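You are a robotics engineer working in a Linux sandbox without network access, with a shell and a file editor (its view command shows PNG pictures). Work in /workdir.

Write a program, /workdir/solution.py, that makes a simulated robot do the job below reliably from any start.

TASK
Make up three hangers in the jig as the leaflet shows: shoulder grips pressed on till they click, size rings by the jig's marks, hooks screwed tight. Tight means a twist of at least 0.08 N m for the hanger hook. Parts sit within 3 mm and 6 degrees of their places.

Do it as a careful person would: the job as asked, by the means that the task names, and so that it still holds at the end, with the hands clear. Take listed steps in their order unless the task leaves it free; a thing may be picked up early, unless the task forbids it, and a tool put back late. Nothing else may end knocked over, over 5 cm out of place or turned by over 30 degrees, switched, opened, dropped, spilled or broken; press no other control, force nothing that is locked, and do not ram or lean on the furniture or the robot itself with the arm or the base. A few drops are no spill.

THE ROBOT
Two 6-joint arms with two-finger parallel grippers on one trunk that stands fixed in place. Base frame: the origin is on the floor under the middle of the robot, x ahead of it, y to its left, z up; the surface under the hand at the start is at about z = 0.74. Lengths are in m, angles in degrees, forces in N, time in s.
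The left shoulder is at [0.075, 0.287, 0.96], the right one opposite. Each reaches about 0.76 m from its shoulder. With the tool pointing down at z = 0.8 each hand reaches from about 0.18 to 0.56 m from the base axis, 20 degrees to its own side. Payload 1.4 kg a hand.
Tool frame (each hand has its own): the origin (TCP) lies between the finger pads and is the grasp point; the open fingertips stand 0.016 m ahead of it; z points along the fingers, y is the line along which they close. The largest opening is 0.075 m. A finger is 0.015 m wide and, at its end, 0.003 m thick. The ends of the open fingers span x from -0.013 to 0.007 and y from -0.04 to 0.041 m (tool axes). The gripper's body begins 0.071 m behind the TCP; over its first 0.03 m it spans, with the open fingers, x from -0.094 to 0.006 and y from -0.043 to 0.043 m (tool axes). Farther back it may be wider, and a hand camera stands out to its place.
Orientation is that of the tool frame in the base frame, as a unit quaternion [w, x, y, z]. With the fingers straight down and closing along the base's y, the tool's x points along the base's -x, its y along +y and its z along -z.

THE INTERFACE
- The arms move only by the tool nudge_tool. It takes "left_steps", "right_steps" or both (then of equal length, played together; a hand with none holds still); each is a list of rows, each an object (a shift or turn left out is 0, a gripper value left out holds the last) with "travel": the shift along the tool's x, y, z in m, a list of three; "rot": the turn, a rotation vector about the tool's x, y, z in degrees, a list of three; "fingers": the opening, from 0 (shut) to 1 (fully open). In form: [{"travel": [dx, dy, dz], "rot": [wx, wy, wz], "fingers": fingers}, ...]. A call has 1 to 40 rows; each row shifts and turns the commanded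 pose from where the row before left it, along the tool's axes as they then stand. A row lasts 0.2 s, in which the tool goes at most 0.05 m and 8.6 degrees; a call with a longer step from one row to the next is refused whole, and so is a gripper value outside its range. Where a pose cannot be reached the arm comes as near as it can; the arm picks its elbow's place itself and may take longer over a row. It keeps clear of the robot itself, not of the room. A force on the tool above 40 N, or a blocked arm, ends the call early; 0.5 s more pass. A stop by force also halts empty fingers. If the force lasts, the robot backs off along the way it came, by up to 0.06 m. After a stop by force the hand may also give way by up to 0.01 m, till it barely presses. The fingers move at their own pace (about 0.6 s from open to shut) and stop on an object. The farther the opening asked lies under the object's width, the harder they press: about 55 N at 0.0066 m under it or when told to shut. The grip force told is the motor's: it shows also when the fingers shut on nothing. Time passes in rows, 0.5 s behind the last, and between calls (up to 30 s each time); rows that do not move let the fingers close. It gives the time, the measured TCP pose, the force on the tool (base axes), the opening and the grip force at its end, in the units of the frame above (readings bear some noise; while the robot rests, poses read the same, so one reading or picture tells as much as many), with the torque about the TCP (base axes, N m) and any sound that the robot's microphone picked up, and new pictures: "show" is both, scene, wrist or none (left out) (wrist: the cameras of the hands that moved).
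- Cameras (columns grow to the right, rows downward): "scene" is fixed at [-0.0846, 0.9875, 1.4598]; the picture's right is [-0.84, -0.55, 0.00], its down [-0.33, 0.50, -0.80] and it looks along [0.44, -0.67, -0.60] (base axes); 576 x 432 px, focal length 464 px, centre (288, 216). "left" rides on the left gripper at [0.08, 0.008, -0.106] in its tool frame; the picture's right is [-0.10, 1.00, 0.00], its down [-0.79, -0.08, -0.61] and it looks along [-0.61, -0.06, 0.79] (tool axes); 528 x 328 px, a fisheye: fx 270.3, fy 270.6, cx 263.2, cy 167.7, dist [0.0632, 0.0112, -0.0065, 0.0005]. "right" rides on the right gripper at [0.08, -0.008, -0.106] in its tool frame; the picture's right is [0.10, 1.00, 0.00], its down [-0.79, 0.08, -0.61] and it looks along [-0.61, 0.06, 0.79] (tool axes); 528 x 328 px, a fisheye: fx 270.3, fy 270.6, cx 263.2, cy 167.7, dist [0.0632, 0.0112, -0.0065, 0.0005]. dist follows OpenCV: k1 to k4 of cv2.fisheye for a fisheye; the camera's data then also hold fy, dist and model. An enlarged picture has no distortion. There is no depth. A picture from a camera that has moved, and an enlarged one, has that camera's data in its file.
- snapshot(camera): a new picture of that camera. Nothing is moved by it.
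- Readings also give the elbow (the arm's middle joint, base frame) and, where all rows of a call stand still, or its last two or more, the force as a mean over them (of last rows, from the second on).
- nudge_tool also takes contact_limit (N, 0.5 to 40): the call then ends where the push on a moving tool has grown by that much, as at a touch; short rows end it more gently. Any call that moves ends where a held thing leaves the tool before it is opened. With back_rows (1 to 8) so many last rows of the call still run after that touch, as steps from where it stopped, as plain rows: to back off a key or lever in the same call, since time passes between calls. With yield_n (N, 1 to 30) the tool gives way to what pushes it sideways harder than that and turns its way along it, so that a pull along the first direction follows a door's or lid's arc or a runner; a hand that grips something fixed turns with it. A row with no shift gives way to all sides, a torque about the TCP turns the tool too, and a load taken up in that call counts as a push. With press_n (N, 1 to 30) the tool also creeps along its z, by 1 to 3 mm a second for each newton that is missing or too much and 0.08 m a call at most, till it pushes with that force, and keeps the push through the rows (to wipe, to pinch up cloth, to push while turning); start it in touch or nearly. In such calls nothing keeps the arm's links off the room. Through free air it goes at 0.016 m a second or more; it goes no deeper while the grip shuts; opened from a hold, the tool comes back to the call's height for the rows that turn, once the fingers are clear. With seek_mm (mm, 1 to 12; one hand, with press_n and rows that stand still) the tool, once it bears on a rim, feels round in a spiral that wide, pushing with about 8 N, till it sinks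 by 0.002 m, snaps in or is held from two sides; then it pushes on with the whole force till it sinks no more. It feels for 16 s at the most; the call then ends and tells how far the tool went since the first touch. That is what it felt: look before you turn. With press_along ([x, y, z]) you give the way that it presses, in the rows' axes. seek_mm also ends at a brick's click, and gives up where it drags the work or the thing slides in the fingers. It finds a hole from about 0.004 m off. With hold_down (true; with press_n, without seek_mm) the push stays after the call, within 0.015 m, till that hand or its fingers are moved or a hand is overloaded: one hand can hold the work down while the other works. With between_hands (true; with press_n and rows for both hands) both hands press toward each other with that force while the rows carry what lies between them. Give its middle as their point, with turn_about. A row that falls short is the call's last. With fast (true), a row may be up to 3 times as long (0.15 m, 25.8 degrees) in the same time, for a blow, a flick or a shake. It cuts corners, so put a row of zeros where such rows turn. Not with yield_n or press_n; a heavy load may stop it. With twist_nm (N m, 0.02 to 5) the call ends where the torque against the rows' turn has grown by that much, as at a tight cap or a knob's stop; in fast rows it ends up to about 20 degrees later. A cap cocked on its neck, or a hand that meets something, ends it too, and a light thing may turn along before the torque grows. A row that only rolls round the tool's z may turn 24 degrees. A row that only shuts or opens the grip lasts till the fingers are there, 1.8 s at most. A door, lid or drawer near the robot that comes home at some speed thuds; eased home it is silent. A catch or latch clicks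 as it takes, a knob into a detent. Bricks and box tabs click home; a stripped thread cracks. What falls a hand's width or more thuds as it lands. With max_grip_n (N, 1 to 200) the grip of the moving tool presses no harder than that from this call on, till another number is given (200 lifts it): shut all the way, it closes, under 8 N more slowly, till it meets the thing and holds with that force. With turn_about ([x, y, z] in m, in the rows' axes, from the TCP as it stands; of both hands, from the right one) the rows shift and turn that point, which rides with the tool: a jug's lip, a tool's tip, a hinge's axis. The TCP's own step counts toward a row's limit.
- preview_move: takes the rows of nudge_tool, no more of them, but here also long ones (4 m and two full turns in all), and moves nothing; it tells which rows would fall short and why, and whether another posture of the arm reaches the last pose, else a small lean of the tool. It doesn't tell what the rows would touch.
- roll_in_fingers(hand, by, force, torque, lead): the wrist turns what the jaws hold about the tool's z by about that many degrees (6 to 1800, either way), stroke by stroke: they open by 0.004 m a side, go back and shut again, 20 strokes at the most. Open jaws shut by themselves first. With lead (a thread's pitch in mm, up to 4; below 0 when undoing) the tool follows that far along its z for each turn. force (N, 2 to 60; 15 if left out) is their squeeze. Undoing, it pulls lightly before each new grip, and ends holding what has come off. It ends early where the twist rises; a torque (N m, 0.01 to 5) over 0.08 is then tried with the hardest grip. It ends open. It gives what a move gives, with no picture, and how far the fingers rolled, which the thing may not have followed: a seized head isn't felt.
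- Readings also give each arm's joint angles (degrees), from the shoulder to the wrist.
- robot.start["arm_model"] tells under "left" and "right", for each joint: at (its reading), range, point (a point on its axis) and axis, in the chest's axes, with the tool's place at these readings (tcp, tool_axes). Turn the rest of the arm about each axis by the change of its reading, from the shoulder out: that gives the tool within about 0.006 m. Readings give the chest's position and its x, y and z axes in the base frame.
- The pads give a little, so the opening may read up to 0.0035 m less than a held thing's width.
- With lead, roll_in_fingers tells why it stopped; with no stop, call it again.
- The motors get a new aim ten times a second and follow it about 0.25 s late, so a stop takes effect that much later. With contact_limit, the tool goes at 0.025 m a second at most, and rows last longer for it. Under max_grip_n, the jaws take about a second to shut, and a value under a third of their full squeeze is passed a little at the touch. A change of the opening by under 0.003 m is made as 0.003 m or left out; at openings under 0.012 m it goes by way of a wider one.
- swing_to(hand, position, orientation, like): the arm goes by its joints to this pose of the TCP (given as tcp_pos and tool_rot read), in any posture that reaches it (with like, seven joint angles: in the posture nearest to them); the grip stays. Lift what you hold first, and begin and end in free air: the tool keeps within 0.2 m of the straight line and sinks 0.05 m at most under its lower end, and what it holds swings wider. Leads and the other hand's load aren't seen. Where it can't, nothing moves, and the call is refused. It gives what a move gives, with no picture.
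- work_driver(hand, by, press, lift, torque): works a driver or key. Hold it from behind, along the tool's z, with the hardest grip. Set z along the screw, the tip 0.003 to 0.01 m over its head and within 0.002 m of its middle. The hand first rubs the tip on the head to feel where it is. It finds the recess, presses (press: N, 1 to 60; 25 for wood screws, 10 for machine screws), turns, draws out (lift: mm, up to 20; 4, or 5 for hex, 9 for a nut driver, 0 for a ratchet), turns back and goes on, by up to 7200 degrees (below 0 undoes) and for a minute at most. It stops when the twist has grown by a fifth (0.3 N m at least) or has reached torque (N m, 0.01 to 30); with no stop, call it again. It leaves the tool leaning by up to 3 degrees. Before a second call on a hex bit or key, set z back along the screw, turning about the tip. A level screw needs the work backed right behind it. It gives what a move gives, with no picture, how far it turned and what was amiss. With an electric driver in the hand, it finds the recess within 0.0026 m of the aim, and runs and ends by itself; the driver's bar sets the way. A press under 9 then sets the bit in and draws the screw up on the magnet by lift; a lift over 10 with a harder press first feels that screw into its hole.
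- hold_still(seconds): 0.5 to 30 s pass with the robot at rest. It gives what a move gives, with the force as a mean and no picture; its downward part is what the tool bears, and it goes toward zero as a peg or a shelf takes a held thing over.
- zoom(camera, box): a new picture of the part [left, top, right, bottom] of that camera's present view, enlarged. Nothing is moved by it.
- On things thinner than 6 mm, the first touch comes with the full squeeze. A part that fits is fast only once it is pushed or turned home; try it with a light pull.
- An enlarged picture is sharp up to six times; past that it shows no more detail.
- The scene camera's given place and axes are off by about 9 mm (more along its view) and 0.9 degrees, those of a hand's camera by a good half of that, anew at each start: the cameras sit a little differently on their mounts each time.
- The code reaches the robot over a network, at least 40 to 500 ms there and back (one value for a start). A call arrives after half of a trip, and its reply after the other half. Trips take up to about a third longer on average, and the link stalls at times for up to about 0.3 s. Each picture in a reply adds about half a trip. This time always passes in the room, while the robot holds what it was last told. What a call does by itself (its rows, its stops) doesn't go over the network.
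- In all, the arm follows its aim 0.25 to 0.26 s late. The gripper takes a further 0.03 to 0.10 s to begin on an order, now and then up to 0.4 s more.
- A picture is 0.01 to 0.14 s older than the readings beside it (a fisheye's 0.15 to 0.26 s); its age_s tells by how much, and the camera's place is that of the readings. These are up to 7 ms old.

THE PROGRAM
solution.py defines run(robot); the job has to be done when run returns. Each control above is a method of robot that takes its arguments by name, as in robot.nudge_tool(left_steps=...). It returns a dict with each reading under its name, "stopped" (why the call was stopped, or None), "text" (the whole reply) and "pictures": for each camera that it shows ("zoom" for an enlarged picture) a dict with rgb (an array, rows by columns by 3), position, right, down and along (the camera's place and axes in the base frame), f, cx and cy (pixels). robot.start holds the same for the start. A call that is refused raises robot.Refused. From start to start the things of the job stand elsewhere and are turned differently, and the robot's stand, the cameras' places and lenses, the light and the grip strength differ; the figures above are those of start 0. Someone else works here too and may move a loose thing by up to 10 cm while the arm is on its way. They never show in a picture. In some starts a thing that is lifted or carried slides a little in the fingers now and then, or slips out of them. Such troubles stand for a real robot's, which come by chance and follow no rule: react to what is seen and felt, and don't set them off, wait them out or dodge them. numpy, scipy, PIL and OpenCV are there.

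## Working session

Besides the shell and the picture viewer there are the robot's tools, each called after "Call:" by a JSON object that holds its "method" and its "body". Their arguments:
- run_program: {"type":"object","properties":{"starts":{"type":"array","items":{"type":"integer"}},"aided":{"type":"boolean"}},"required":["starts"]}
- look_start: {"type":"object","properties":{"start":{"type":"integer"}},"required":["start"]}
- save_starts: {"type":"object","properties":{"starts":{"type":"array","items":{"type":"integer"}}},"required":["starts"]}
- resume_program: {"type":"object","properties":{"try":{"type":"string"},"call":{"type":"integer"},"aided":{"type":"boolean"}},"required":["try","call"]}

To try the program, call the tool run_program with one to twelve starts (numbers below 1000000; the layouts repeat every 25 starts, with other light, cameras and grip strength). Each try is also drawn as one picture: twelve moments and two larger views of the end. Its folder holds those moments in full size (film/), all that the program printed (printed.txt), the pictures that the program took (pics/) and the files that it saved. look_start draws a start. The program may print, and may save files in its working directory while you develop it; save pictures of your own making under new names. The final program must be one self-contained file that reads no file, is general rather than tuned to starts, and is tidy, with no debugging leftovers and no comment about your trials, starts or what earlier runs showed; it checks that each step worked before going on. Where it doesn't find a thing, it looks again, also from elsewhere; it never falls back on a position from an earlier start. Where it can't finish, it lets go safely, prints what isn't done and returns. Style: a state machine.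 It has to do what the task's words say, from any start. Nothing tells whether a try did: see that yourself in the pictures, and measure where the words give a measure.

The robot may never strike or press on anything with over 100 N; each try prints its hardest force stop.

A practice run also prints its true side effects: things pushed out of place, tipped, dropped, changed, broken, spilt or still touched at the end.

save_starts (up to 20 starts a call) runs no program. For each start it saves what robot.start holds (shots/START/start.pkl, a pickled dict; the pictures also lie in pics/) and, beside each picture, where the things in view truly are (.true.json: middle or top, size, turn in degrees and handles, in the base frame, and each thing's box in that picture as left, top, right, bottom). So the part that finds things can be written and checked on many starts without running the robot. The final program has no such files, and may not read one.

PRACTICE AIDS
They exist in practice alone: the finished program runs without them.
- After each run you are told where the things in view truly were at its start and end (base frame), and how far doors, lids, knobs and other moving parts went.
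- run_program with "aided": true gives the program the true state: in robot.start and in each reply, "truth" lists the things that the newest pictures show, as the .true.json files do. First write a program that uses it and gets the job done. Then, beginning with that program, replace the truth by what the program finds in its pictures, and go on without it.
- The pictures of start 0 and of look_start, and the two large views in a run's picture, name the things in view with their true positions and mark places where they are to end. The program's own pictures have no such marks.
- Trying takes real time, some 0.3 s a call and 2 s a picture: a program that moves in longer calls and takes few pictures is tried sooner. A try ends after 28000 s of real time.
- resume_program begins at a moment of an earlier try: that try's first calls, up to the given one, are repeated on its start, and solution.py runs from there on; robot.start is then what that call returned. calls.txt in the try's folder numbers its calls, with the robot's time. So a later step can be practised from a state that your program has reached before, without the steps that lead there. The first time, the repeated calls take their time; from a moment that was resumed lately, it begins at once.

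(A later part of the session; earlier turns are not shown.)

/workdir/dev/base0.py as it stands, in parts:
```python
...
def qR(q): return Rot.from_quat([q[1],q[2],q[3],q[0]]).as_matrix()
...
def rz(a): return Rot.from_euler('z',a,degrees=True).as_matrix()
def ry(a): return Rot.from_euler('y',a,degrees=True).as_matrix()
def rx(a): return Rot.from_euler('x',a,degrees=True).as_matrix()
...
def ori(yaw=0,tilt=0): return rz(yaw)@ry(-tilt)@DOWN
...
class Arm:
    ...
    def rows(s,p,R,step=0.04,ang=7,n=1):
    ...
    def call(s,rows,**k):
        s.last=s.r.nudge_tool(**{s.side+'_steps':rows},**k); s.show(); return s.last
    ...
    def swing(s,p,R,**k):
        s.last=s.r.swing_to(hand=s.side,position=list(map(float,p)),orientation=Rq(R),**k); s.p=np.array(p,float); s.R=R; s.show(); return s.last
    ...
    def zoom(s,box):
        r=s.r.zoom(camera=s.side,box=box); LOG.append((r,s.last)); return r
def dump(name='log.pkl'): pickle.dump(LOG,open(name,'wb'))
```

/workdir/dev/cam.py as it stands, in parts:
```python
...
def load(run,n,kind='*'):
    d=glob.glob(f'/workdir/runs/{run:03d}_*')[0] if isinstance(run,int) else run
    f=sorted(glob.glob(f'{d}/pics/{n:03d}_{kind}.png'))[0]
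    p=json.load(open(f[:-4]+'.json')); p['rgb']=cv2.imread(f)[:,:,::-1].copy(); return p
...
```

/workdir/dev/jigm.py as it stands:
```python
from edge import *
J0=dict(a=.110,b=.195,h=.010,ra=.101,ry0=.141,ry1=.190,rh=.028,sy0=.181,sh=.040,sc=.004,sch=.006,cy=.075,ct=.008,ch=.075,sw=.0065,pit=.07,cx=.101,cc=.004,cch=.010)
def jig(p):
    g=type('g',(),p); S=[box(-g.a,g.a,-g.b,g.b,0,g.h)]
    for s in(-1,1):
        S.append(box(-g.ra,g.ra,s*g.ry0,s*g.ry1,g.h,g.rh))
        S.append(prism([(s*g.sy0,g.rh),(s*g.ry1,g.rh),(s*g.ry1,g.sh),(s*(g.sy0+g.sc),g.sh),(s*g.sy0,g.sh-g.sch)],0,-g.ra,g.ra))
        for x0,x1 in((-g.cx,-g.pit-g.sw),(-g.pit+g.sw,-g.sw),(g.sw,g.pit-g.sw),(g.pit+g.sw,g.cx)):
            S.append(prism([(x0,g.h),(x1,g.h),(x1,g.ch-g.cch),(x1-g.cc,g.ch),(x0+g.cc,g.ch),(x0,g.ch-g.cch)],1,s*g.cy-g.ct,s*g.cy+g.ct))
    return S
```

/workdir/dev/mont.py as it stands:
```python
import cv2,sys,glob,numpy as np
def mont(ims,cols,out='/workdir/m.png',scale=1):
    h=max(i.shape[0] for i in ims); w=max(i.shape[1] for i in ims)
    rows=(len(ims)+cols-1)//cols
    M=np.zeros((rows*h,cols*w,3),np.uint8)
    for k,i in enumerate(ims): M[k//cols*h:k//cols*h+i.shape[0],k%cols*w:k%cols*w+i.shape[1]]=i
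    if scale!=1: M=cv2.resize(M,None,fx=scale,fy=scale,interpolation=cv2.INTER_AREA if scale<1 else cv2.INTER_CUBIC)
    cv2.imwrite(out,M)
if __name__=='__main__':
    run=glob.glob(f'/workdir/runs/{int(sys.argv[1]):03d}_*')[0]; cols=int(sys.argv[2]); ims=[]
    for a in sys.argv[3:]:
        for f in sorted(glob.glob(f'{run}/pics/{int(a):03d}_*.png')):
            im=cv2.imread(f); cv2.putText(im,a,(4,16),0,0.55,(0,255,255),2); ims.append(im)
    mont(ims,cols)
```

View /workdir/m.png

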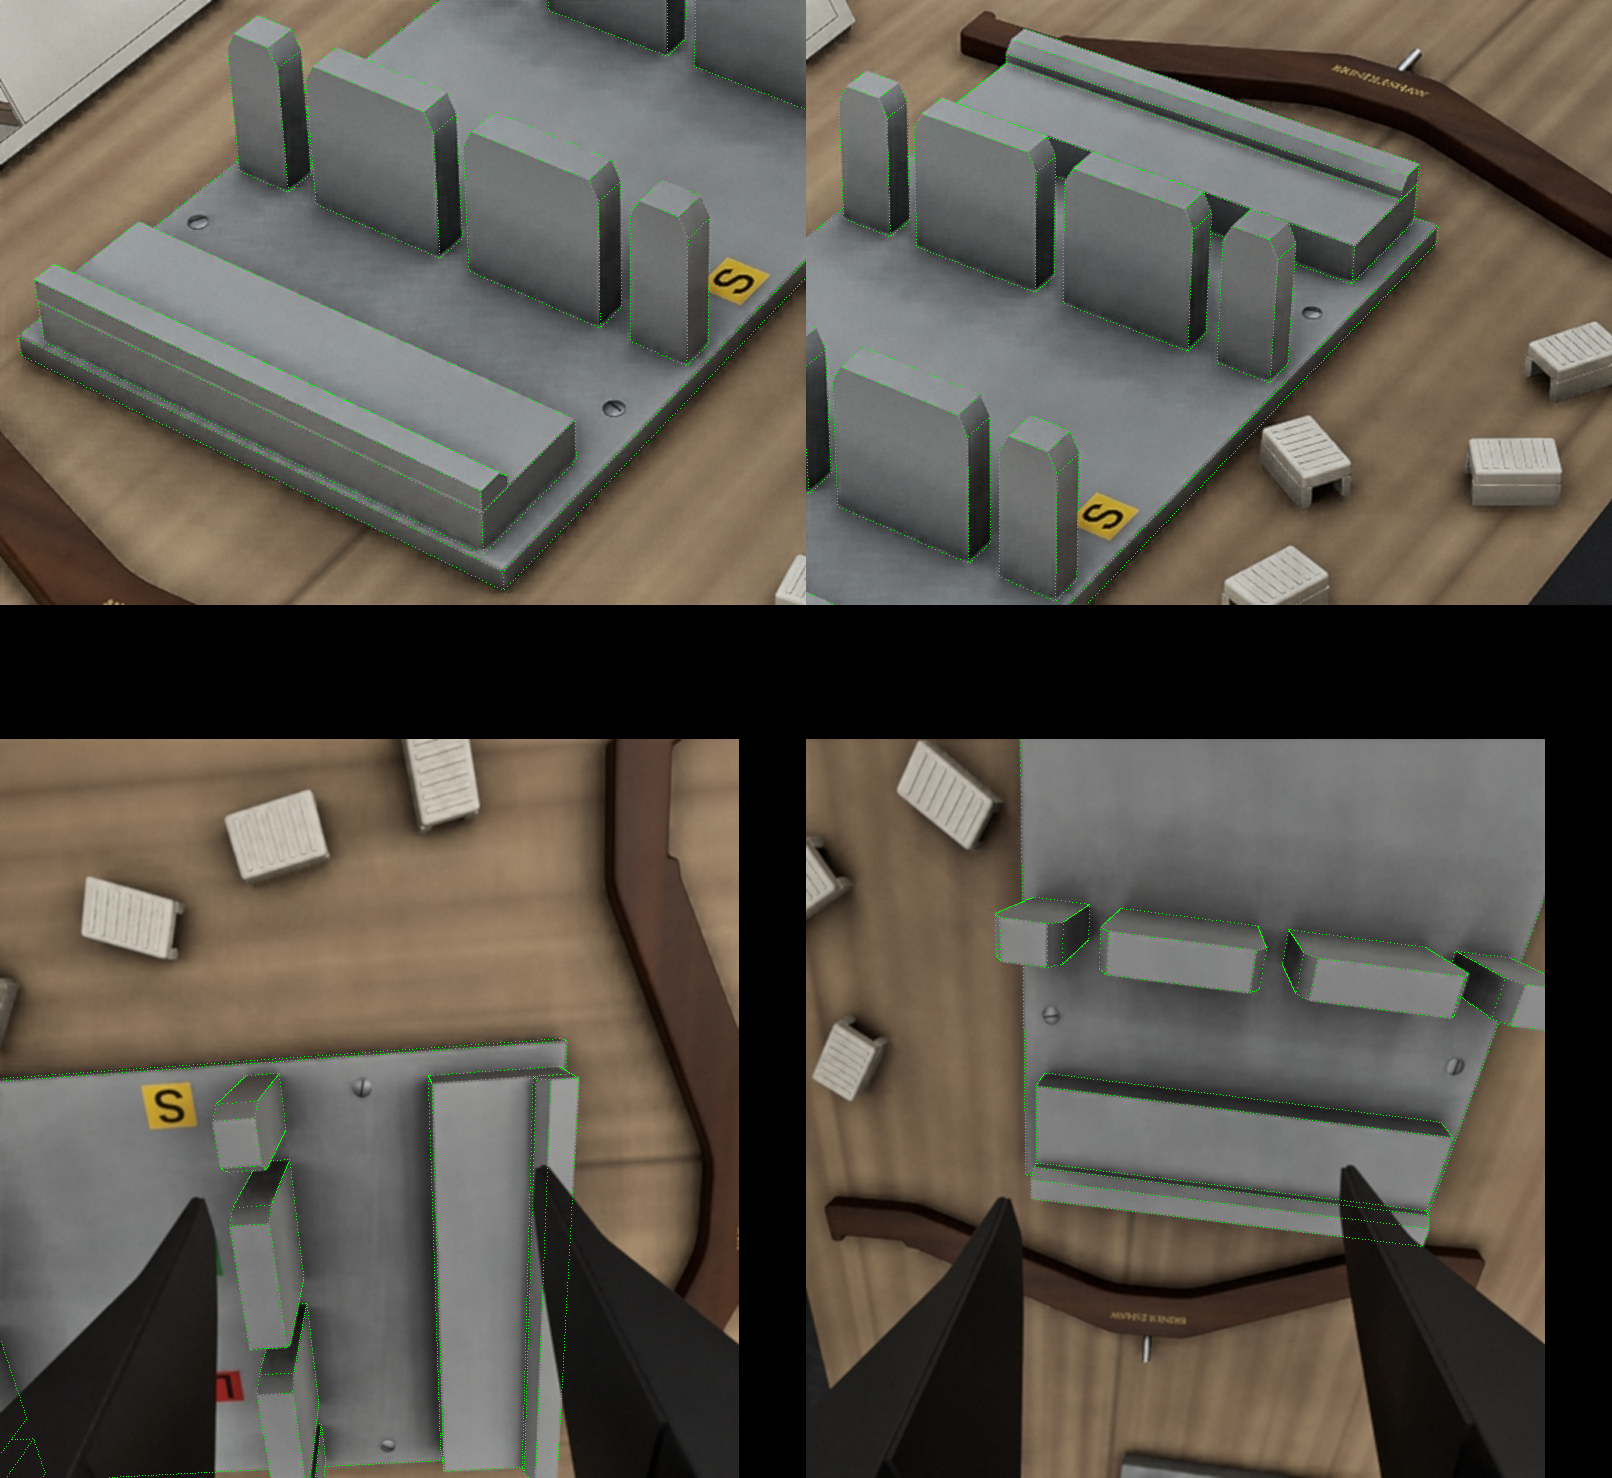

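```bash
cd /workdir/dev
cat > t4.py <<'E'
import pickle,numpy as np
from scipy.spatial.transform import Rotation as Rot
from scipy.optimize import least_squares
def R(a,v): return Rot.from_rotvec(np.radians(a)*np.array(v)).as_matrix()
def fk(q,side,g):
    s=1 if side=='left' else -1
    M=R(-s*q[0],[0,0,1]); p=np.array([.06,.3*s,0.96])+M@[g[0],0,0]
    M=M@R(q[1],[0,1,0]); p=p+M@[0,0,g[1]]
    M=M@R(q[2],[0,1,0]); p=p+M@[-g[3],0,g[2]]
    M=M@R(q[3],[0,1,0]); p=p+M@[0,0,g[4]]
    M=M@R(-s*(q[4]-90),[1,0,0]); p=p+M@[0,0,g[5]]
    M=M@R(-s*q[5],[0,0,1]); p=p+M@[g[6],0,0]
    return p,M
D=[]
for i in range(12):
    d=pickle.load(open(f'../shots/{i}/start.pkl','rb'))
    for s in('left','right'):
        m=d['arm_model'][s]; D.append((np.delete(m['at'],2),s,np.array(m['tcp'])+[0,0,.96],np.array(m['tool_axes']).T))
def f(g): return np.concatenate([fk(q,s,g)[0]-p for q,s,p,M in D]+[(g-g0)*1e-2])
g0=np.array([.02,.264,.245,.06,.0738,.1664,.044]); r=least_squares(f,g0); print(r.x.round(5),abs(r.fun).max())
for q,s,p,M in D[:6]: print(s,q,np.degrees(Rot.from_matrix(fk(q,s,r.x)[1].T@M).as_rotvec()).round(2))
for i in range(3):
    m=pickle.load(open(f'../shots/{i}/start.pkl','rb'))['arm_model']['left']; P=np.array(m['point']); A=np.array(m['axis']); T=np.array(m['tool_axes'])
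    print(np.linalg.norm(np.cross(P[5]-P[4],A[5])),T@(m['tcp']-P[6]),T@(m['tcp']-P[5]))
import sys; sys.path.append('.')
L=pickle.load(open('../runs/003_start0/log.pkl','rb'))
for r_,last in L[::2]:
  for s in('left','right'):
    if s in r_['pictures']:
        q=np.delete(last[s+'_joint angles'],2); p,M=fk(q,s,r.x); c=r_['pictures'][s]
        Q=last[s+'_tool_rot']; Mr=Rot.from_quat([*Q[1:],Q[0]]).as_matrix()
        print((p-last[s+'_tcp_pos']).round(4),np.degrees(Rot.from_matrix(M.T@Mr).as_rotvec()).round(2),(Mr.T@(c['position']-last[s+'_tcp_pos'])).round(4),(Mr.T@c['right']).round(3),(Mr.T@c['along']).round(3))
for i in range(6):
    d=pickle.load(open(f'../shots/{i}/start.pkl','rb')); s='left'; m=d['arm_model'][s]; T=np.array(m['tool_axes']); c=d['pictures'][s]
    print(i,(T@(c['position']-d[s+'_tcp_pos'])).round(4),(T@c['right']).round(4),(T@c['along']).round(4),c['f'],c['cx'],c['cy'],c['dist'])
E
python3 t4.py
```

```text
[0.02005 0.26401 0.24496 0.0599  0.07338 0.16685 0.04398] 6.413143884553829e-05
left [40.67  9.38 87.85 82.37 89.34 39.97] [ 0.  0. -0.]
right [27.99  9.96 92.28 77.82 90.12 27.2 ] [-0.01 -0.    0.01]
left [-20.89   6.45  96.93  77.74  90.47 -20.17] [ 0.   -0.   -0.01]
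right [10.5   5.73 97.22 77.12 89.33 10.25] [-0.    0.    0.01]
left [28.12 10.22 92.01 77.7  90.39 27.45] [ 0.   -0.01  0.  ]
right [43.62 15.55 85.44 79.06 89.51 42.86] [ 0.   -0.   -0.01]
0.07407295110630197 [4.4005920e-02 7.5000000e-07 1.3100033e-01] [0.07433955 0.02540062 0.16622651]
0.07404588630397235 [ 4.3949290e-02 -2.8530000e-05  1.3096369e-01] [ 0.08108643 -0.01358316  0.16624623]
0.0740503136561487 [ 4.4073850e-02 -1.7550000e-05  1.3101508e-01] [0.07914213 0.01818396 0.16626392]
[ 0.0003 -0.0001  0.0001] [0.03 0.16 0.01] [ 0.0806  0.0085 -0.106 ] [-0.102  0.995  0.   ] [-0.61  -0.063  0.79 ]
[-0.     -0.0001  0.0002] [-0.03 -0.05 -0.04] [ 0.08    0.0084 -0.1062] [-0.099  0.995  0.002] [-0.608 -0.062  0.792]
[0.     0.0004 0.0002] [ 0.02 -0.05  0.11] [ 0.0797  0.0084 -0.1057] [-0.1    0.995  0.001] [-0.61  -0.062  0.79 ]
[ 0.0001 -0.0001 -0.0001] [ 0.06 -0.02  0.01] [ 0.0803  0.0074 -0.1066] [-0.092  0.996 -0.001] [-0.606 -0.055  0.793]
[ 0.0001 -0.0003  0.0002] [ 0.01  0.06 -0.02] [ 0.0799  0.008  -0.106 ] [-0.102  0.995  0.001] [-0.609 -0.063  0.79 ]
[ 0.0001  0.0001 -0.0001] [ 0.03 -0.01 -0.07] [ 0.08    0.0079 -0.1063] [-0.104  0.995 -0.001] [-0.609 -0.063  0.791]
[ 0.0001  0.0003 -0.0002] [-0.07 -0.03 -0.03] [ 0.0798  0.007  -0.1062] [-0.092  0.996  0.002] [-0.609 -0.058  0.791]
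[-0.0001 -0.0001 -0.0004] [-0.08 -0.07 -0.01] [ 0.0799  0.0078 -0.1063] [-0.099  0.995  0.001] [-0.608 -0.061  0.791]
[-0.0001  0.0002  0.0003] [ 0.03 -0.    0.16] [ 0.0784 -0.0076 -0.1054] [ 0.101  0.995 -0.   ] [-0.613  0.063  0.788]
[0.0002 0.0002 0.0001] [0.07 0.02 0.06] [ 0.0792 -0.0072 -0.1064] [ 0.095  0.995 -0.001] [-0.609  0.058  0.791]
0 [ 0.0804  0.0081 -0.106 ] [-9.84e-02  9.95e-01  4.00e-04] [-0.609  -0.0606  0.7909] 270.3 263.2 167.7 [ 0.0632  0.0112 -0.0065  0.0005]
1 [ 0.0792  0.0074 -0.1062] [-0.0969  0.9953  0.    ] [-0.6098 -0.0593  0.7903] 270.3 263.2 167.7 [ 0.0632  0.0112 -0.0065  0.0005]
2 [ 0.0801  0.008  -0.1061] [-9.640e-02  9.954e-01 -3.000e-04] [-0.6088 -0.0587  0.7912] 270.3 263.2 167.7 [ 0.0632  0.0112 -0.0065  0.0005]
3 [ 0.0793  0.0084 -0.106 ] [-9.860e-02  9.951e-01  1.000e-04] [-0.6089 -0.0604  0.7909] 270.3 263.2 167.7 [ 0.0632  0.0112 -0.0065  0.0005]
4 [ 0.0788  0.0083 -0.106 ] [-9.860e-02  9.952e-01  5.000e-04] [-0.6087 -0.0606  0.7911] 270.3 263.2 167.7 [ 0.0632  0.0112 -0.0065  0.0005]
5 [ 0.0798  0.0085 -0.1062] [-9.620e-02  9.953e-01 -8.000e-04] [-0.6089 -0.0581  0.7911] 270.3 263.2 167.7 [ 0.0632  0.0112 -0.0065  0.0005]
```

```bash
cd /workdir/dev; cat > kin0.py <<'E'
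SIGN={'left':1,'right':-1}
LO=np.array([-148,-88,2,-88,2,-118.]); HI=np.array([173,118,175,88,178,118.])
def fk(q,side):
    s=SIGN[side]
    M=rz(-s*q[0]); p=np.array([.06,.3*s,0.96])+M@[.02,0,0]
    M=M@ry(q[1]); p=p+M@[0,0,.264]
    M=M@ry(q[2]); p=p+M@[-.06,0,.245]
    M=M@ry(q[3]); p=p+M@[0,0,.0739]
    M=M@rx(-s*(q[4]-90)); p=p+M@[0,0,.1663]
    M=M@rz(-s*q[5]); p=p+M@[.044,0,0]
    return p,M
def ik(p,R,side):
    s=SIGN[side]; w=np.asarray(p)-R@[.044,0,.1663]-[.06,.3*s,.96]
    h=np.degrees(np.arctan2(w[1],w[0])); A=rz(-h)@R; z=A[:,2]
    pitch=np.degrees(np.arctan2(z[0],z[2]))%360; side_=np.degrees(np.arcsin(np.clip(-z[1],-1,1)))
    B=(ry(pitch)@rx(side_)).T@A; roll=np.degrees(np.arctan2(B[1,0],B[0,0]))
    x=np.hypot(w[0],w[1])-.02-.0739*np.sin(np.radians(pitch)); y=w[2]-.0739*np.cos(np.radians(pitch))
    l2=np.hypot(.06,.245); c=(x*x+y*y-.264**2-l2**2)/(2*.264*l2)
    if abs(c)>1: return None
    e=np.arccos(c); q2=np.degrees(np.arctan2(x,y)-np.arctan2(l2*np.sin(e),.264+l2*c)); q3=np.degrees(e+np.arctan2(.06,.245))
    return np.array([-s*h,q2,q3,pitch-q2-q3,90-s*side_,-s*roll])
def okq(q,m=3): return q is not None and (q>LO+m).all() and (q<HI-m).all() and q[2]>25
def getq(r,side): return np.delete(r[side+'_joint angles'],2)
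def getq2(r,side): return ik(np.array(r[side+'_tcp_pos']),qR(r[side+'_tool_rot']),side)
def jmove(a,q,still=1,deg=5,**k):
    q0=ik(a.p,a.R,a.side); n=max(1,int(np.ceil(abs(q-q0).max()/deg))); rows=[]
    for i in range(n): rows+=a.rows(*fk(q0+(q-q0)*(i+1)/n,a.side),0.048,8.4)
    rows+=[{}]*still
    while rows:
        a.last=a.r.nudge_tool(**{a.side+'_steps':rows[:40]},**k); rows=rows[40:]
        if a.last['stopped'] or 'short' in a.last['text']: print(a.last['text'][:300])
    return a.last
E
cd ..; cat dev/base0.py dev/kin0.py > solution.py; cat >> solution.py <<'E'
def run(robot):
    np.set_printoptions(precision=2,suppress=True,linewidth=200)
    L=Arm(robot,'left')
    L.swing([0.42,0.25,0.92],ori(0,10)); q0=ik(L.p,L.R,'left'); print(q0)
    for t in (0.5,0.5,1,2,4,8):
        r=robot.hold_still(seconds=t); print(t,getq(r,'left')-q0,getq2(r,'left')-q0,np.array(r['left_tcp_pos'])*1000,r['left_force'])
    out=[]
    seq=list(np.arange(0,2.6,.25))+list(np.arange(2.25,-2.6,-.25))+list(np.arange(-2.25,0.1,.25))
    for d in seq:
        r=jmove(L,q0+d,still=0); out.append(np.r_[d,getq(r,'left')-q0]); print(out[-1],r['left_force'],r['clock'])
    rs=np.random.default_rng(0)
    data=[]
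    for i in range(40):
        q=q0+rs.uniform(-6,6,6)*[1,.5,.5,1,1,1]; qa=getq(L.last,'left'); r=jmove(L,q,still=0,deg=[5,1][i%2]); r2=robot.hold_still(seconds=1)
        data.append((qa,q,getq(r,'left'),getq(r2,'left')))
        if i<16: print(q-qa,getq(r,'left')-q,getq(r2,'left')-q)
    pickle.dump((out,data),open('fr.pkl','wb'))
E
```

```text
(no output)
```

Call:
{"method": "run_program", "body": {"starts": [0]}}

```text
start 0: the program ran to its end; ended at 203 s after 128 calls; force stops 0; side effects: none; picture: runs/004_start0/film.png
truly, at the start (base frame, m): hanger bar middle [0.416, 0.489, 0.746], turned -177.0 degrees; red size ring middle [0.272, -0.26, 0.747], turned -74.0 degrees; hanger bar middle [0.413, 0.645, 0.746], turned 174.0 degrees; green size ring middle [0.3, -0.168, 0.747], turned 92.0 degrees; hanger bar middle [0.411, -0.052, 0.746], turned 3.0 degrees; yellow size ring middle [0.319, -0.21, 0.747], turned -114.0 degrees; hanger hook middle [0.57, -0.222, 0.794], turned -92.0 degrees; shoulder grip middle [0.246, 0.37, 0.748], turned -170.0 degrees; shoulder grip middle [0.263, 0.311, 0.748], turned 101.0 degrees; hanger hook middle [0.5, -0.22, 0.794], turned -92.0 degrees; shoulder grip middle [0.285, 0.253, 0.748], turned -109.0 degrees; shoulder grip middle [0.246, 0.145, 0.748], turned -146.0 degrees; hanger hook middle [0.43, -0.218, 0.794], turned -92.0 degrees; shoulder grip middle [0.312, 0.183, 0.748], turned 148.0 degrees; shoulder grip middle [0.256, 0.071, 0.748], turned -119.0 degrees; hook holder middle [0.5, -0.22, 0.751], turned -92.0 degrees
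truly, at the end (base frame, m): hanger bar middle [0.416, 0.489, 0.746], turned -177.0 degrees; red size ring middle [0.272, -0.26, 0.747], turned -74.0 degrees; hanger bar middle [0.413, 0.645, 0.746], turned 174.0 degrees; green size ring middle [0.3, -0.168, 0.747], turned 92.0 degrees; hanger bar middle [0.411, -0.052, 0.746], turned 3.0 degrees; yellow size ring middle [0.319, -0.21, 0.747], turned -114.0 degrees; hanger hook middle [0.57, -0.222, 0.794], turned -92.0 degrees; shoulder grip middle [0.246, 0.37, 0.748], turned -170.0 degrees; shoulder grip middle [0.263, 0.311, 0.748], turned 101.0 degrees; hanger hook middle [0.5, -0.22, 0.794], turned -92.0 degrees; shoulder grip middle [0.285, 0.253, 0.748], turned -109.0 degrees; shoulder grip middle [0.246, 0.145, 0.748], turned -146.0 degrees; hanger hook middle [0.43, -0.218, 0.794], turned -92.0 degrees; shoulder grip middle [0.312, 0.183, 0.748], turned 148.0 degrees; shoulder grip middle [0.256, 0.071, 0.748], turned -119.0 degrees; hook holder middle [0.5, -0.22, 0.751], turned -92.0 degrees
] [0.2, -1.0, -1.9] 52.4
[-2.25 -2.11 -1.19 -1.47 -1.83 -1.92 -2.29] [0.3, -0.4, -1.5] 53.3
[-2.   -2.01 -1.09 -1.47 -1.83 -1.92 -2.19] [0.1, -0.4, 0.4] 54.3
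[-1.75 -1.91 -1.09 -1.47 -1.83 -1.82 -2.19] [0.2, 0.6, -1.0] 55.3
[-1.5  -1.81 -1.09 -1.47 -1.83 -1.82 -1.99] [1.5, -0.6, -1.1] 56.3
[-1.25 -1.61 -1.09 -1.37 -1.83 -1.82 -1.89] [2.2, 0.6, 1.2] 57.5
[-1.   -1.51 -1.09 -1.17 -1.83 -1.72 -1.69] [2.7, 0.1, 0.6] 58.5
[-0.75 -1.21 -1.09 -0.97 -1.63 -1.52 -1.19] [1.4, -0.1, 0.7] 59.4
[-0.5  -0.81 -1.09 -0.97 -1.23 -1.12 -1.19] [0.0, 0.7, 1.1] 60.5
[-0.25 -0.71 -1.09 -0.87 -1.03 -0.92 -0.69] [0.6, 0.2, 1.8] 61.5
[ 0.   -0.21 -0.99 -0.77 -0.63 -0.52 -0.69] [0.0, 0.3, 1.5] 62.4
[ 1.85 -0.39 -1.98 -5.17  4.28  5.64] [-0.25  0.29  0.98  1.17 -1.08 -0.94] [-0.25  0.29  0.78  0.87 -0.58 -0.44]
[-0.11  2.46  2.03  9.85  1.11 -9.98] [ 0.01 -0.86 -1.03 -0.55 -0.51  0.78] [ 0.01 -0.66 -0.93 -0.25 -0.51  0.68]
[ 2.99 -3.31  2.15 -8.56  1.08  5.69] [-0.09  1.41 -1.35  1.76 -0.68 -0.89] [-0.09  1.31 -1.35  1.06 -0.48 -0.29]
[-6.6   0.92 -2.86 -2.38 -1.64  2.16] [ 0.2  -0.92  0.76  0.78  0.64 -0.56] [ 0.2  -0.92  0.76  0.78  0.64 -0.46]
[ 3.59  0.69  5.05  9.5  -0.46  0.6 ] [-0.19 -0.59 -0.35 -0.9   0.26 -0.3 ] [-0.19 -0.59 -0.25 -0.5   0.26 -0.3 ]
[ 1.07  0.62 -4.82 -2.21 -2.18 -3.79] [-0.47 -0.72  0.72  0.71  0.48  0.59] [-0.47 -0.72  0.62  0.71  0.38  0.39]
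[-1.96  3.72  4.07 -5.08  0.08 -0.45] [ 0.26 -0.72 -0.47  1.38  0.02  0.25] [ 0.16 -0.72 -0.47  0.68  0.02  0.25]
[ 1.04 -2.59 -2.78  5.01 -4.16  3.37] [-0.14  1.29  0.98 -0.81  0.86 -0.57] [-0.14  1.29  0.98 -0.71  0.66 -0.37]
[-5.99  1.68  1.39 -7.    6.93 -6.21] [ 0.09 -1.58  0.41  0.8  -1.13  1.21] [ 0.09 -1.48  0.41  0.1  -0.73  0.51]
[ 2.94 -2.51 -2.43  5.89 -6.62 -1.28] [-0.64  1.21  1.13 -0.79  0.72  0.38] [-0.54  1.11  1.03 -0.69  0.52  0.28]
[ 1.46 -0.92 -3.29 -1.81  0.1   7.06] [-0.46  0.82  1.09  0.51 -0.2  -1.46] [-0.46  0.82  0.59  0.31 -0.2  -0.66]
[-2.    3.64  0.56 -6.2   4.17  4.52] [ 0.2  -1.14 -0.46  0.5  -0.87 -0.82] [ 0.2  -1.14 -0.36  0.2  -0.77 -0.82]
[2.69 1.21 1.27 3.33 0.76 1.63] [-0.19 -1.01 -0.17 -1.43 -0.56 -0.73] [-0.19 -1.01 -0.17 -0.83 -0.56 -0.53]
[ 6.29 -1.95  1.72  2.3  -0.53 -1.78] [-0.19  1.55 -0.72 -0.2   0.33  0.68] [-0.19  1.35 -0.72 -0.2   0.23  0.58]
[-6.22  0.09  0.44  5.41 -5.3  -1.36] [-0.28 -0.29 -0.14 -0.61  1.1   0.36] [-0.28 -0.29 -0.14  0.09  0.4   0.26]
[ 6.43  1.69 -4.04 -0.21  9.29  2.38] [-0.53 -1.29  1.24  0.51 -0.99 -0.48] [-0.33 -1.29  1.24  0.41 -0.69 -0.48]
```

```bash
cd /workdir; head -45 runs/004_start0/printed.txt
```

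```text
left t 1.2 pos [0.4167, 0.2522, 0.9255] err [-3.3  2.2  5.5] [-0.3  0.7  3. ] F [-0.1, 0.8, 2.0] [-0.03, 0.04, 0.04] gap 0.075 0.0 q [7.1, 21.0, 0.0, 91.2, 58.6, 91.3, 10.0]  
[ 7.61 21.39 91.87 56.83 91.32  7.49]
0.5 [-0.31 -0.39 -0.67  0.97  0.08  0.61] [-0.28 -0.45 -0.65  1.    0.04  0.63] [419.5 251.5 925.5] [-0.3, 0.5, 1.0]
0.5 [-0.31 -0.39 -0.67  0.97  0.08  0.61] [-0.27 -0.44 -0.63  0.98  0.05  0.65] [419.5 251.4 925.4] [-0.8, 0.7, 1.0]
1 [-0.31 -0.39 -0.67  0.97  0.08  0.61] [-0.26 -0.46 -0.59  0.95  0.05  0.65] [419.4 251.4 925.3] [-0.6, 0.9, 1.4]
2 [-0.31 -0.39 -0.67  0.97  0.08  0.61] [-0.23 -0.47 -0.53  0.9   0.05  0.68] [419.3 251.2 925.1] [-0.5, -0.1, 1.1]
4 [-0.21 -0.39 -0.67  0.97  0.08  0.61] [-0.25 -0.32 -0.71  1.05  0.02  0.55] [419.5 251.3 925. ] [0.2, 0.9, 1.5]
8 [-0.21 -0.29 -0.57  0.97 -0.02  0.51] [-0.2  -0.33 -0.57  0.93  0.03  0.6 ] [419.3 251.  924.5] [-0.4, 0.5, 1.1]
[ 0.   -0.21 -0.29 -0.57  0.97 -0.02  0.51] [-0.8, 1.0, 1.5] 22.8
[ 0.25 -0.11 -0.29 -0.57  0.87  0.08  0.61] [0.3, 0.4, 1.3] 23.8
[ 0.5  -0.01 -0.29  0.33  0.57  0.08  0.61] [-0.2, -0.2, 1.4] 24.8
[0.75 0.19 0.01 0.33 0.57 0.08 0.61] [-1.3, 1.2, 0.9] 25.7
[1.   0.69 0.11 0.43 0.67 0.28 0.61] [-0.9, 0.5, 0.7] 26.7
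[1.25 0.69 0.21 0.43 0.77 0.38 0.61] [0.6, 0.3, 1.7] 27.7
[1.5  1.09 0.21 1.23 0.77 0.68 0.81] [0.2, 0.0, 1.8] 28.7
[1.75 1.29 0.71 1.33 1.07 1.08 1.11] [-0.4, 1.0, 0.8] 29.6
[2.   1.59 0.91 1.33 1.37 1.38 1.51] [0.3, -0.2, 1.7] 30.6
[2.25 1.89 1.01 1.93 1.57 1.58 1.61] [-0.3, 0.9, 1.3] 31.6
[2.5  2.09 1.01 2.13 1.97 1.88 2.01] [-0.1, 0.6, 0.2] 32.6
[2.25 1.99 1.31 2.13 2.27 1.88 2.01] [-2.0, 0.3, 0.7] 33.8
[2.   1.89 1.31 2.13 2.17 1.88 2.01] [-2.4, 0.2, 0.5] 34.7
[1.75 1.79 1.31 2.13 2.17 1.78 2.01] [-4.1, 0.7, -1.3] 35.7
[1.5  1.69 1.31 2.13 2.07 1.78 2.01] [-2.6, 0.7, -0.1] 36.7
[1.25 1.49 1.31 1.93 1.67 1.68 1.61] [-1.2, -0.4, -1.4] 37.6
[1.   1.49 1.21 1.63 1.57 1.68 1.51] [-1.7, -1.0, -1.2] 38.6
[0.75 0.99 1.21 1.43 1.17 1.38 1.31] [-1.6, 0.1, -0.9] 39.6
[0.5  0.89 1.21 1.43 1.07 1.08 0.91] [-1.6, 0.6, -1.7] 40.5
[0.25 0.39 1.21 0.93 0.87 0.78 0.81] [-1.5, -0.6, -2.7] 41.5
[0.   0.19 1.11 0.53 0.57 0.48 0.41] [0.5, 0.4, -0.3] 42.5
[-0.25  0.19  1.11 -0.17  0.37  0.38  0.31] [0.9, -1.1, -1.2] 43.6
[-0.5  -0.21  1.11 -0.17  0.27 -0.02 -0.09] [1.2, -0.2, -1.6] 44.5
[-0.75 -0.51  0.81 -0.27  0.07 -0.32 -0.19] [1.4, -0.8, -2.6] 45.5
[-1.   -0.71  0.21 -0.27 -0.33 -0.42 -0.59] [2.0, -0.7, -0.1] 46.5
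[-1.25 -0.81 -0.09 -0.27 -1.03 -0.62 -0.89] [1.2, 0.0, -1.4] 47.5
[-1.5  -1.21 -0.09 -0.27 -1.03 -0.92 -1.19] [-0.2, -0.2, -2.4] 48.5
[-1.75 -1.71 -0.59 -0.47 -1.43 -1.22 -1.29] [1.1, -1.1, -1.3] 49.5
[-2.   -1.71 -0.69 -0.87 -1.43 -1.32 -1.49] [-0.2, -0.3, -1.9] 50.4
[-2.25 -1.91 -1.09 -0.97 -1.73 -1.72 -1.79] [-1.1, -1.3, -1.8] 51.4
[-2.5  -2.11 -1.19 -1.47 -1.83 -1.82 -2.19] [0.2, -1.0, -1.9] 52.4
[-2.25 -2.11 -1.19 -1.47 -1.83 -1.92 -2.29] [0.3, -0.4, -1.5] 53.3
[-2.   -2.01 -1.09 -1.47 -1.83 -1.92 -2.19] [0.1, -0.4, 0.4] 54.3
[-1.75 -1.91 -1.09 -1.47 -1.83 -1.82 -2.19] [0.2, 0.6, -1.0] 55.3
[-1.5  -1.81 -1.09 -1.47 -1.83 -1.82 -1.99] [1.5, -0.6, -1.1] 56.3
[-1.25 -1.61 -1.09 -1.37 -1.83 -1.82 -1.89] [2.2, 0.6, 1.2] 57.5
[-1.   -1.51 -1.09 -1.17 -1.83 -1.72 -1.69] [2.7, 0.1, 0.6] 58.5
```

```bash
cd /workdir
cat dev/base0.py dev/kin0.py > solution.py; cat >> solution.py <<'E'
def run(robot):
    np.set_printoptions(precision=2,suppress=True,linewidth=200)
    th=robot.start['truth']; th=th['things'] if isinstance(th,dict) else th
    gy=[t['centre'] for t in th if 'grip' in t['name']]; gy=np.array(gy)
    J=np.array([gy[:,0].mean()+0.18,gy[:,1].mean(),0.77]); print(J)
    rs=np.random.default_rng(1); data=[]
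    arms={h:Arm(robot,h) for h in('left','right')}
    for h in arms: arms[h].swing([0.3,SIGN[h]*0.45,1.0],ori(SIGN[h]*20,5))
    for h,n in(('left',45),('right',25)):
        A=arms[h]; k=0
        while k<n:
            R=ori(rs.uniform(-100,100),rs.uniform(-25,35))@rx(rs.uniform(-25,25)) if k else ori(-SIGN[h]*(0 if h=='left' else 40),5)
            aim=J+rs.uniform(-1,1,3)*[.08,.15,0]; d=rs.uniform(.2,.42)
            cam=aim-R@np.array([-.5,0,.866])*d; p=cam-R@[.08,0,-.106]
            q=ik(p,R,h)
            if not okq(q,5) or p[2]<.9 or cam[2]<.93 or p[0]>J[0]+.05 or cam[0]<.2 or p[0]<.24 or (h=='left' and p[1]<-.05): continue
            q0=ik(A.p,A.R,h)
            if min(fk(q0+(q-q0)*t,h)[0][2] for t in np.linspace(0,1,10))<.89: continue
            qa=getq(A.last,h); jmove(A,q,still=0,deg=6); r=robot.hold_still(seconds=1.5); A.last=r
            s=robot.snapshot(camera=h); z=robot.zoom(camera=h,box=[114,0,414,230])
            data.append(dict(hand=h,qa=qa,cmd=q,r={k_:v for k_,v in r.items() if k_!='text'},fish=s['pictures'][h],zoom=z['pictures']['zoom'])); k+=1
        jmove(A,ik([0.3,SIGN[h]*0.45,1.0],ori(SIGN[h]*20,5),h))
    pickle.dump((J,data),open('cal.pkl','wb'))
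E
```

```text
(no output)
```

Call:
{"method": "run_program", "body": {"starts": [0,1], "aided": true}}

```text
start 0: the program ran to its end; ended at 453 s after 284 calls; force stops 0; side effects: none; picture: runs/005_start0/film.png
truly, at the start (base frame, m): hanger bar middle [0.416, 0.489, 0.746], turned -177.0 degrees; red size ring middle [0.272, -0.26, 0.747], turned -74.0 degrees; hanger bar middle [0.413, 0.645, 0.746], turned 174.0 degrees; green size ring middle [0.3, -0.168, 0.747], turned 92.0 degrees; hanger bar middle [0.411, -0.052, 0.746], turned 3.0 degrees; yellow size ring middle [0.319, -0.21, 0.747], turned -114.0 degrees; hanger hook middle [0.57, -0.222, 0.794], turned -92.0 degrees; shoulder grip middle [0.246, 0.37, 0.748], turned -170.0 degrees; shoulder grip middle [0.263, 0.311, 0.748], turned 101.0 degrees; hanger hook middle [0.5, -0.22, 0.794], turned -92.0 degrees; shoulder grip middle [0.285, 0.253, 0.748], turned -109.0 degrees; shoulder grip middle [0.246, 0.145, 0.748], turned -146.0 degrees; hanger hook middle [0.43, -0.218, 0.794], turned -92.0 degrees; shoulder grip middle [0.312, 0.183, 0.748], turned 148.0 degrees; shoulder grip middle [0.256, 0.071, 0.748], turned -119.0 degrees; hook holder middle [0.5, -0.22, 0.751], turned -92.0 degrees
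truly, at the end (base frame, m): hanger bar middle [0.416, 0.489, 0.746], turned -177.0 degrees; red size ring middle [0.272, -0.26, 0.747], turned -74.0 degrees; hanger bar middle [0.413, 0.645, 0.746], turned 174.0 degrees; green size ring middle [0.3, -0.168, 0.747], turned 92.0 degrees; hanger bar middle [0.411, -0.052, 0.746], turned 3.0 degrees; yellow size ring middle [0.319, -0.21, 0.747], turned -114.0 degrees; hanger hook middle [0.57, -0.222, 0.794], turned -92.0 degrees; shoulder grip middle [0.246, 0.37, 0.748], turned -170.0 degrees; shoulder grip middle [0.263, 0.311, 0.748], turned 101.0 degrees; hanger hook middle [0.5, -0.22, 0.794], turned -92.0 degrees; shoulder grip middle [0.285, 0.253, 0.748], turned -109.0 degrees; shoulder grip middle [0.246, 0.145, 0.748], turned -146.0 degrees; hanger hook middle [0.43, -0.218, 0.794], turned -92.0 degrees; shoulder grip middle [0.312, 0.183, 0.748], turned 148.0 degrees; shoulder grip middle [0.256, 0.071, 0.748], turned -119.0 degrees; scrap tray middle [0.42, -0.62, 0.755], turned -90.0 degrees
[0.45 0.22 0.77]
left t 1.7 pos [0.3007, 0.4524, 0.9978] err [ 0.7  2.4 -2.2] [0.1 1.2 1.7] F [2.7, 1.8, 2.7] [0.02, 0.03, 0.04] gap 0.075 0.0 q [-31.0, 8.6, 0.0, 90.7, 76.6, 89.8, -9.3]  
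right t 3.3 pos [0.2982, -0.4498, 0.9924] err [-1.8  0.2 -7.6] [ 0.2  1.7 -1.6] F [-0.1, 0.5, -1.7] [-0.06, 0.02, -0.03] gap 0.075 0.1 q [-30.8, 8.4, 0.0, 92.3, 75.9, 89.8, -9.2]

start 1: the program ran to its end; ended at 444 s after 284 calls; force stops 0; side effects: none; picture: runs/005_start1/film.png
truly, at the start (base frame, m): hanger bar middle [0.6, 0.349, 0.746], turned -178.0 degrees; red size ring middle [0.446, -0.389, 0.747], turned 17.0 degrees; hanger bar middle [0.578, 0.48, 0.746], turned 179.0 degrees; green size ring middle [0.392, -0.306, 0.747], turned 146.0 degrees; hanger bar middle [0.573, -0.203, 0.746], turned -1.0 degrees; yellow size ring middle [0.512, -0.426, 0.747], turned -67.0 degrees; hanger hook middle [0.648, -0.313, 0.794], turned -91.0 degrees; shoulder grip middle [0.385, 0.252, 0.748], turned -84.0 degrees; shoulder grip middle [0.436, 0.238, 0.748], turned 166.0 degrees; hanger hook middle [0.578, -0.312, 0.794], turned -91.0 degrees; shoulder grip middle [0.443, 0.091, 0.748], turned -126.0 degrees; shoulder grip middle [0.376, 0.093, 0.748], turned -49.0 degrees; hanger hook middle [0.508, -0.312, 0.794], turned -91.0 degrees; shoulder grip middle [0.406, 0.028, 0.748], turned 171.0 degrees; shoulder grip middle [0.397, -0.022, 0.748], turned 70.0 degrees; hook holder middle [0.578, -0.312, 0.751], turned -91.0 degrees
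truly, at the end (base frame, m): hanger bar middle [0.6, 0.349, 0.746], turned -178.0 degrees; red size ring middle [0.446, -0.389, 0.747], turned 17.0 degrees; hanger bar middle [0.578, 0.48, 0.746], turned 179.0 degrees; green size ring middle [0.392, -0.306, 0.747], turned 146.0 degrees; hanger bar middle [0.573, -0.203, 0.746], turned -1.0 degrees; yellow size ring middle [0.512, -0.426, 0.747], turned -67.0 degrees; hanger hook middle [0.648, -0.313, 0.794], turned -91.0 degrees; shoulder grip middle [0.385, 0.252, 0.748], turned -84.0 degrees; shoulder grip middle [0.436, 0.238, 0.748], turned 166.0 degrees; hanger hook middle [0.578, -0.312, 0.794], turned -91.0 degrees; shoulder grip middle [0.443, 0.091, 0.748], turned -126.0 degrees; shoulder grip middle [0.376, 0.093, 0.748], turned -49.0 degrees; hanger hook middle [0.508, -0.312, 0.794], turned -91.0 degrees; shoulder grip middle [0.406, 0.028, 0.748], turned 171.0 degrees; shoulder grip middle [0.397, -0.022, 0.748], turned 70.0 degrees; hook holder middle [0.578, -0.312, 0.751], turned -91.0 degrees
[0.59 0.11 0.77]
left t 1.0 pos [0.2942, 0.4503, 1.0005] err [-5.8  0.3  0.5] [ 0.6  1.1 -1.7] F [-2.4, -1.5, -1.6] [-0.03, 0.01, -0.02] gap 0.075 0.0 q [-30.7, 6.8, 0.0, 92.2, 76.7, 90.0, -12.4]  
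right t 2.4 pos [0.2979, -0.448, 0.9999] err [-2.1  2.  -0.1] [-0.  -0.1 -1.3] F [-2.1, 1.6, -2.5] [0.0, 0.02, -0.01] gap 0.075 0.1 q [-30.9, 6.8, 0.0, 92.2, 76.0, 89.2, -9.4]
```

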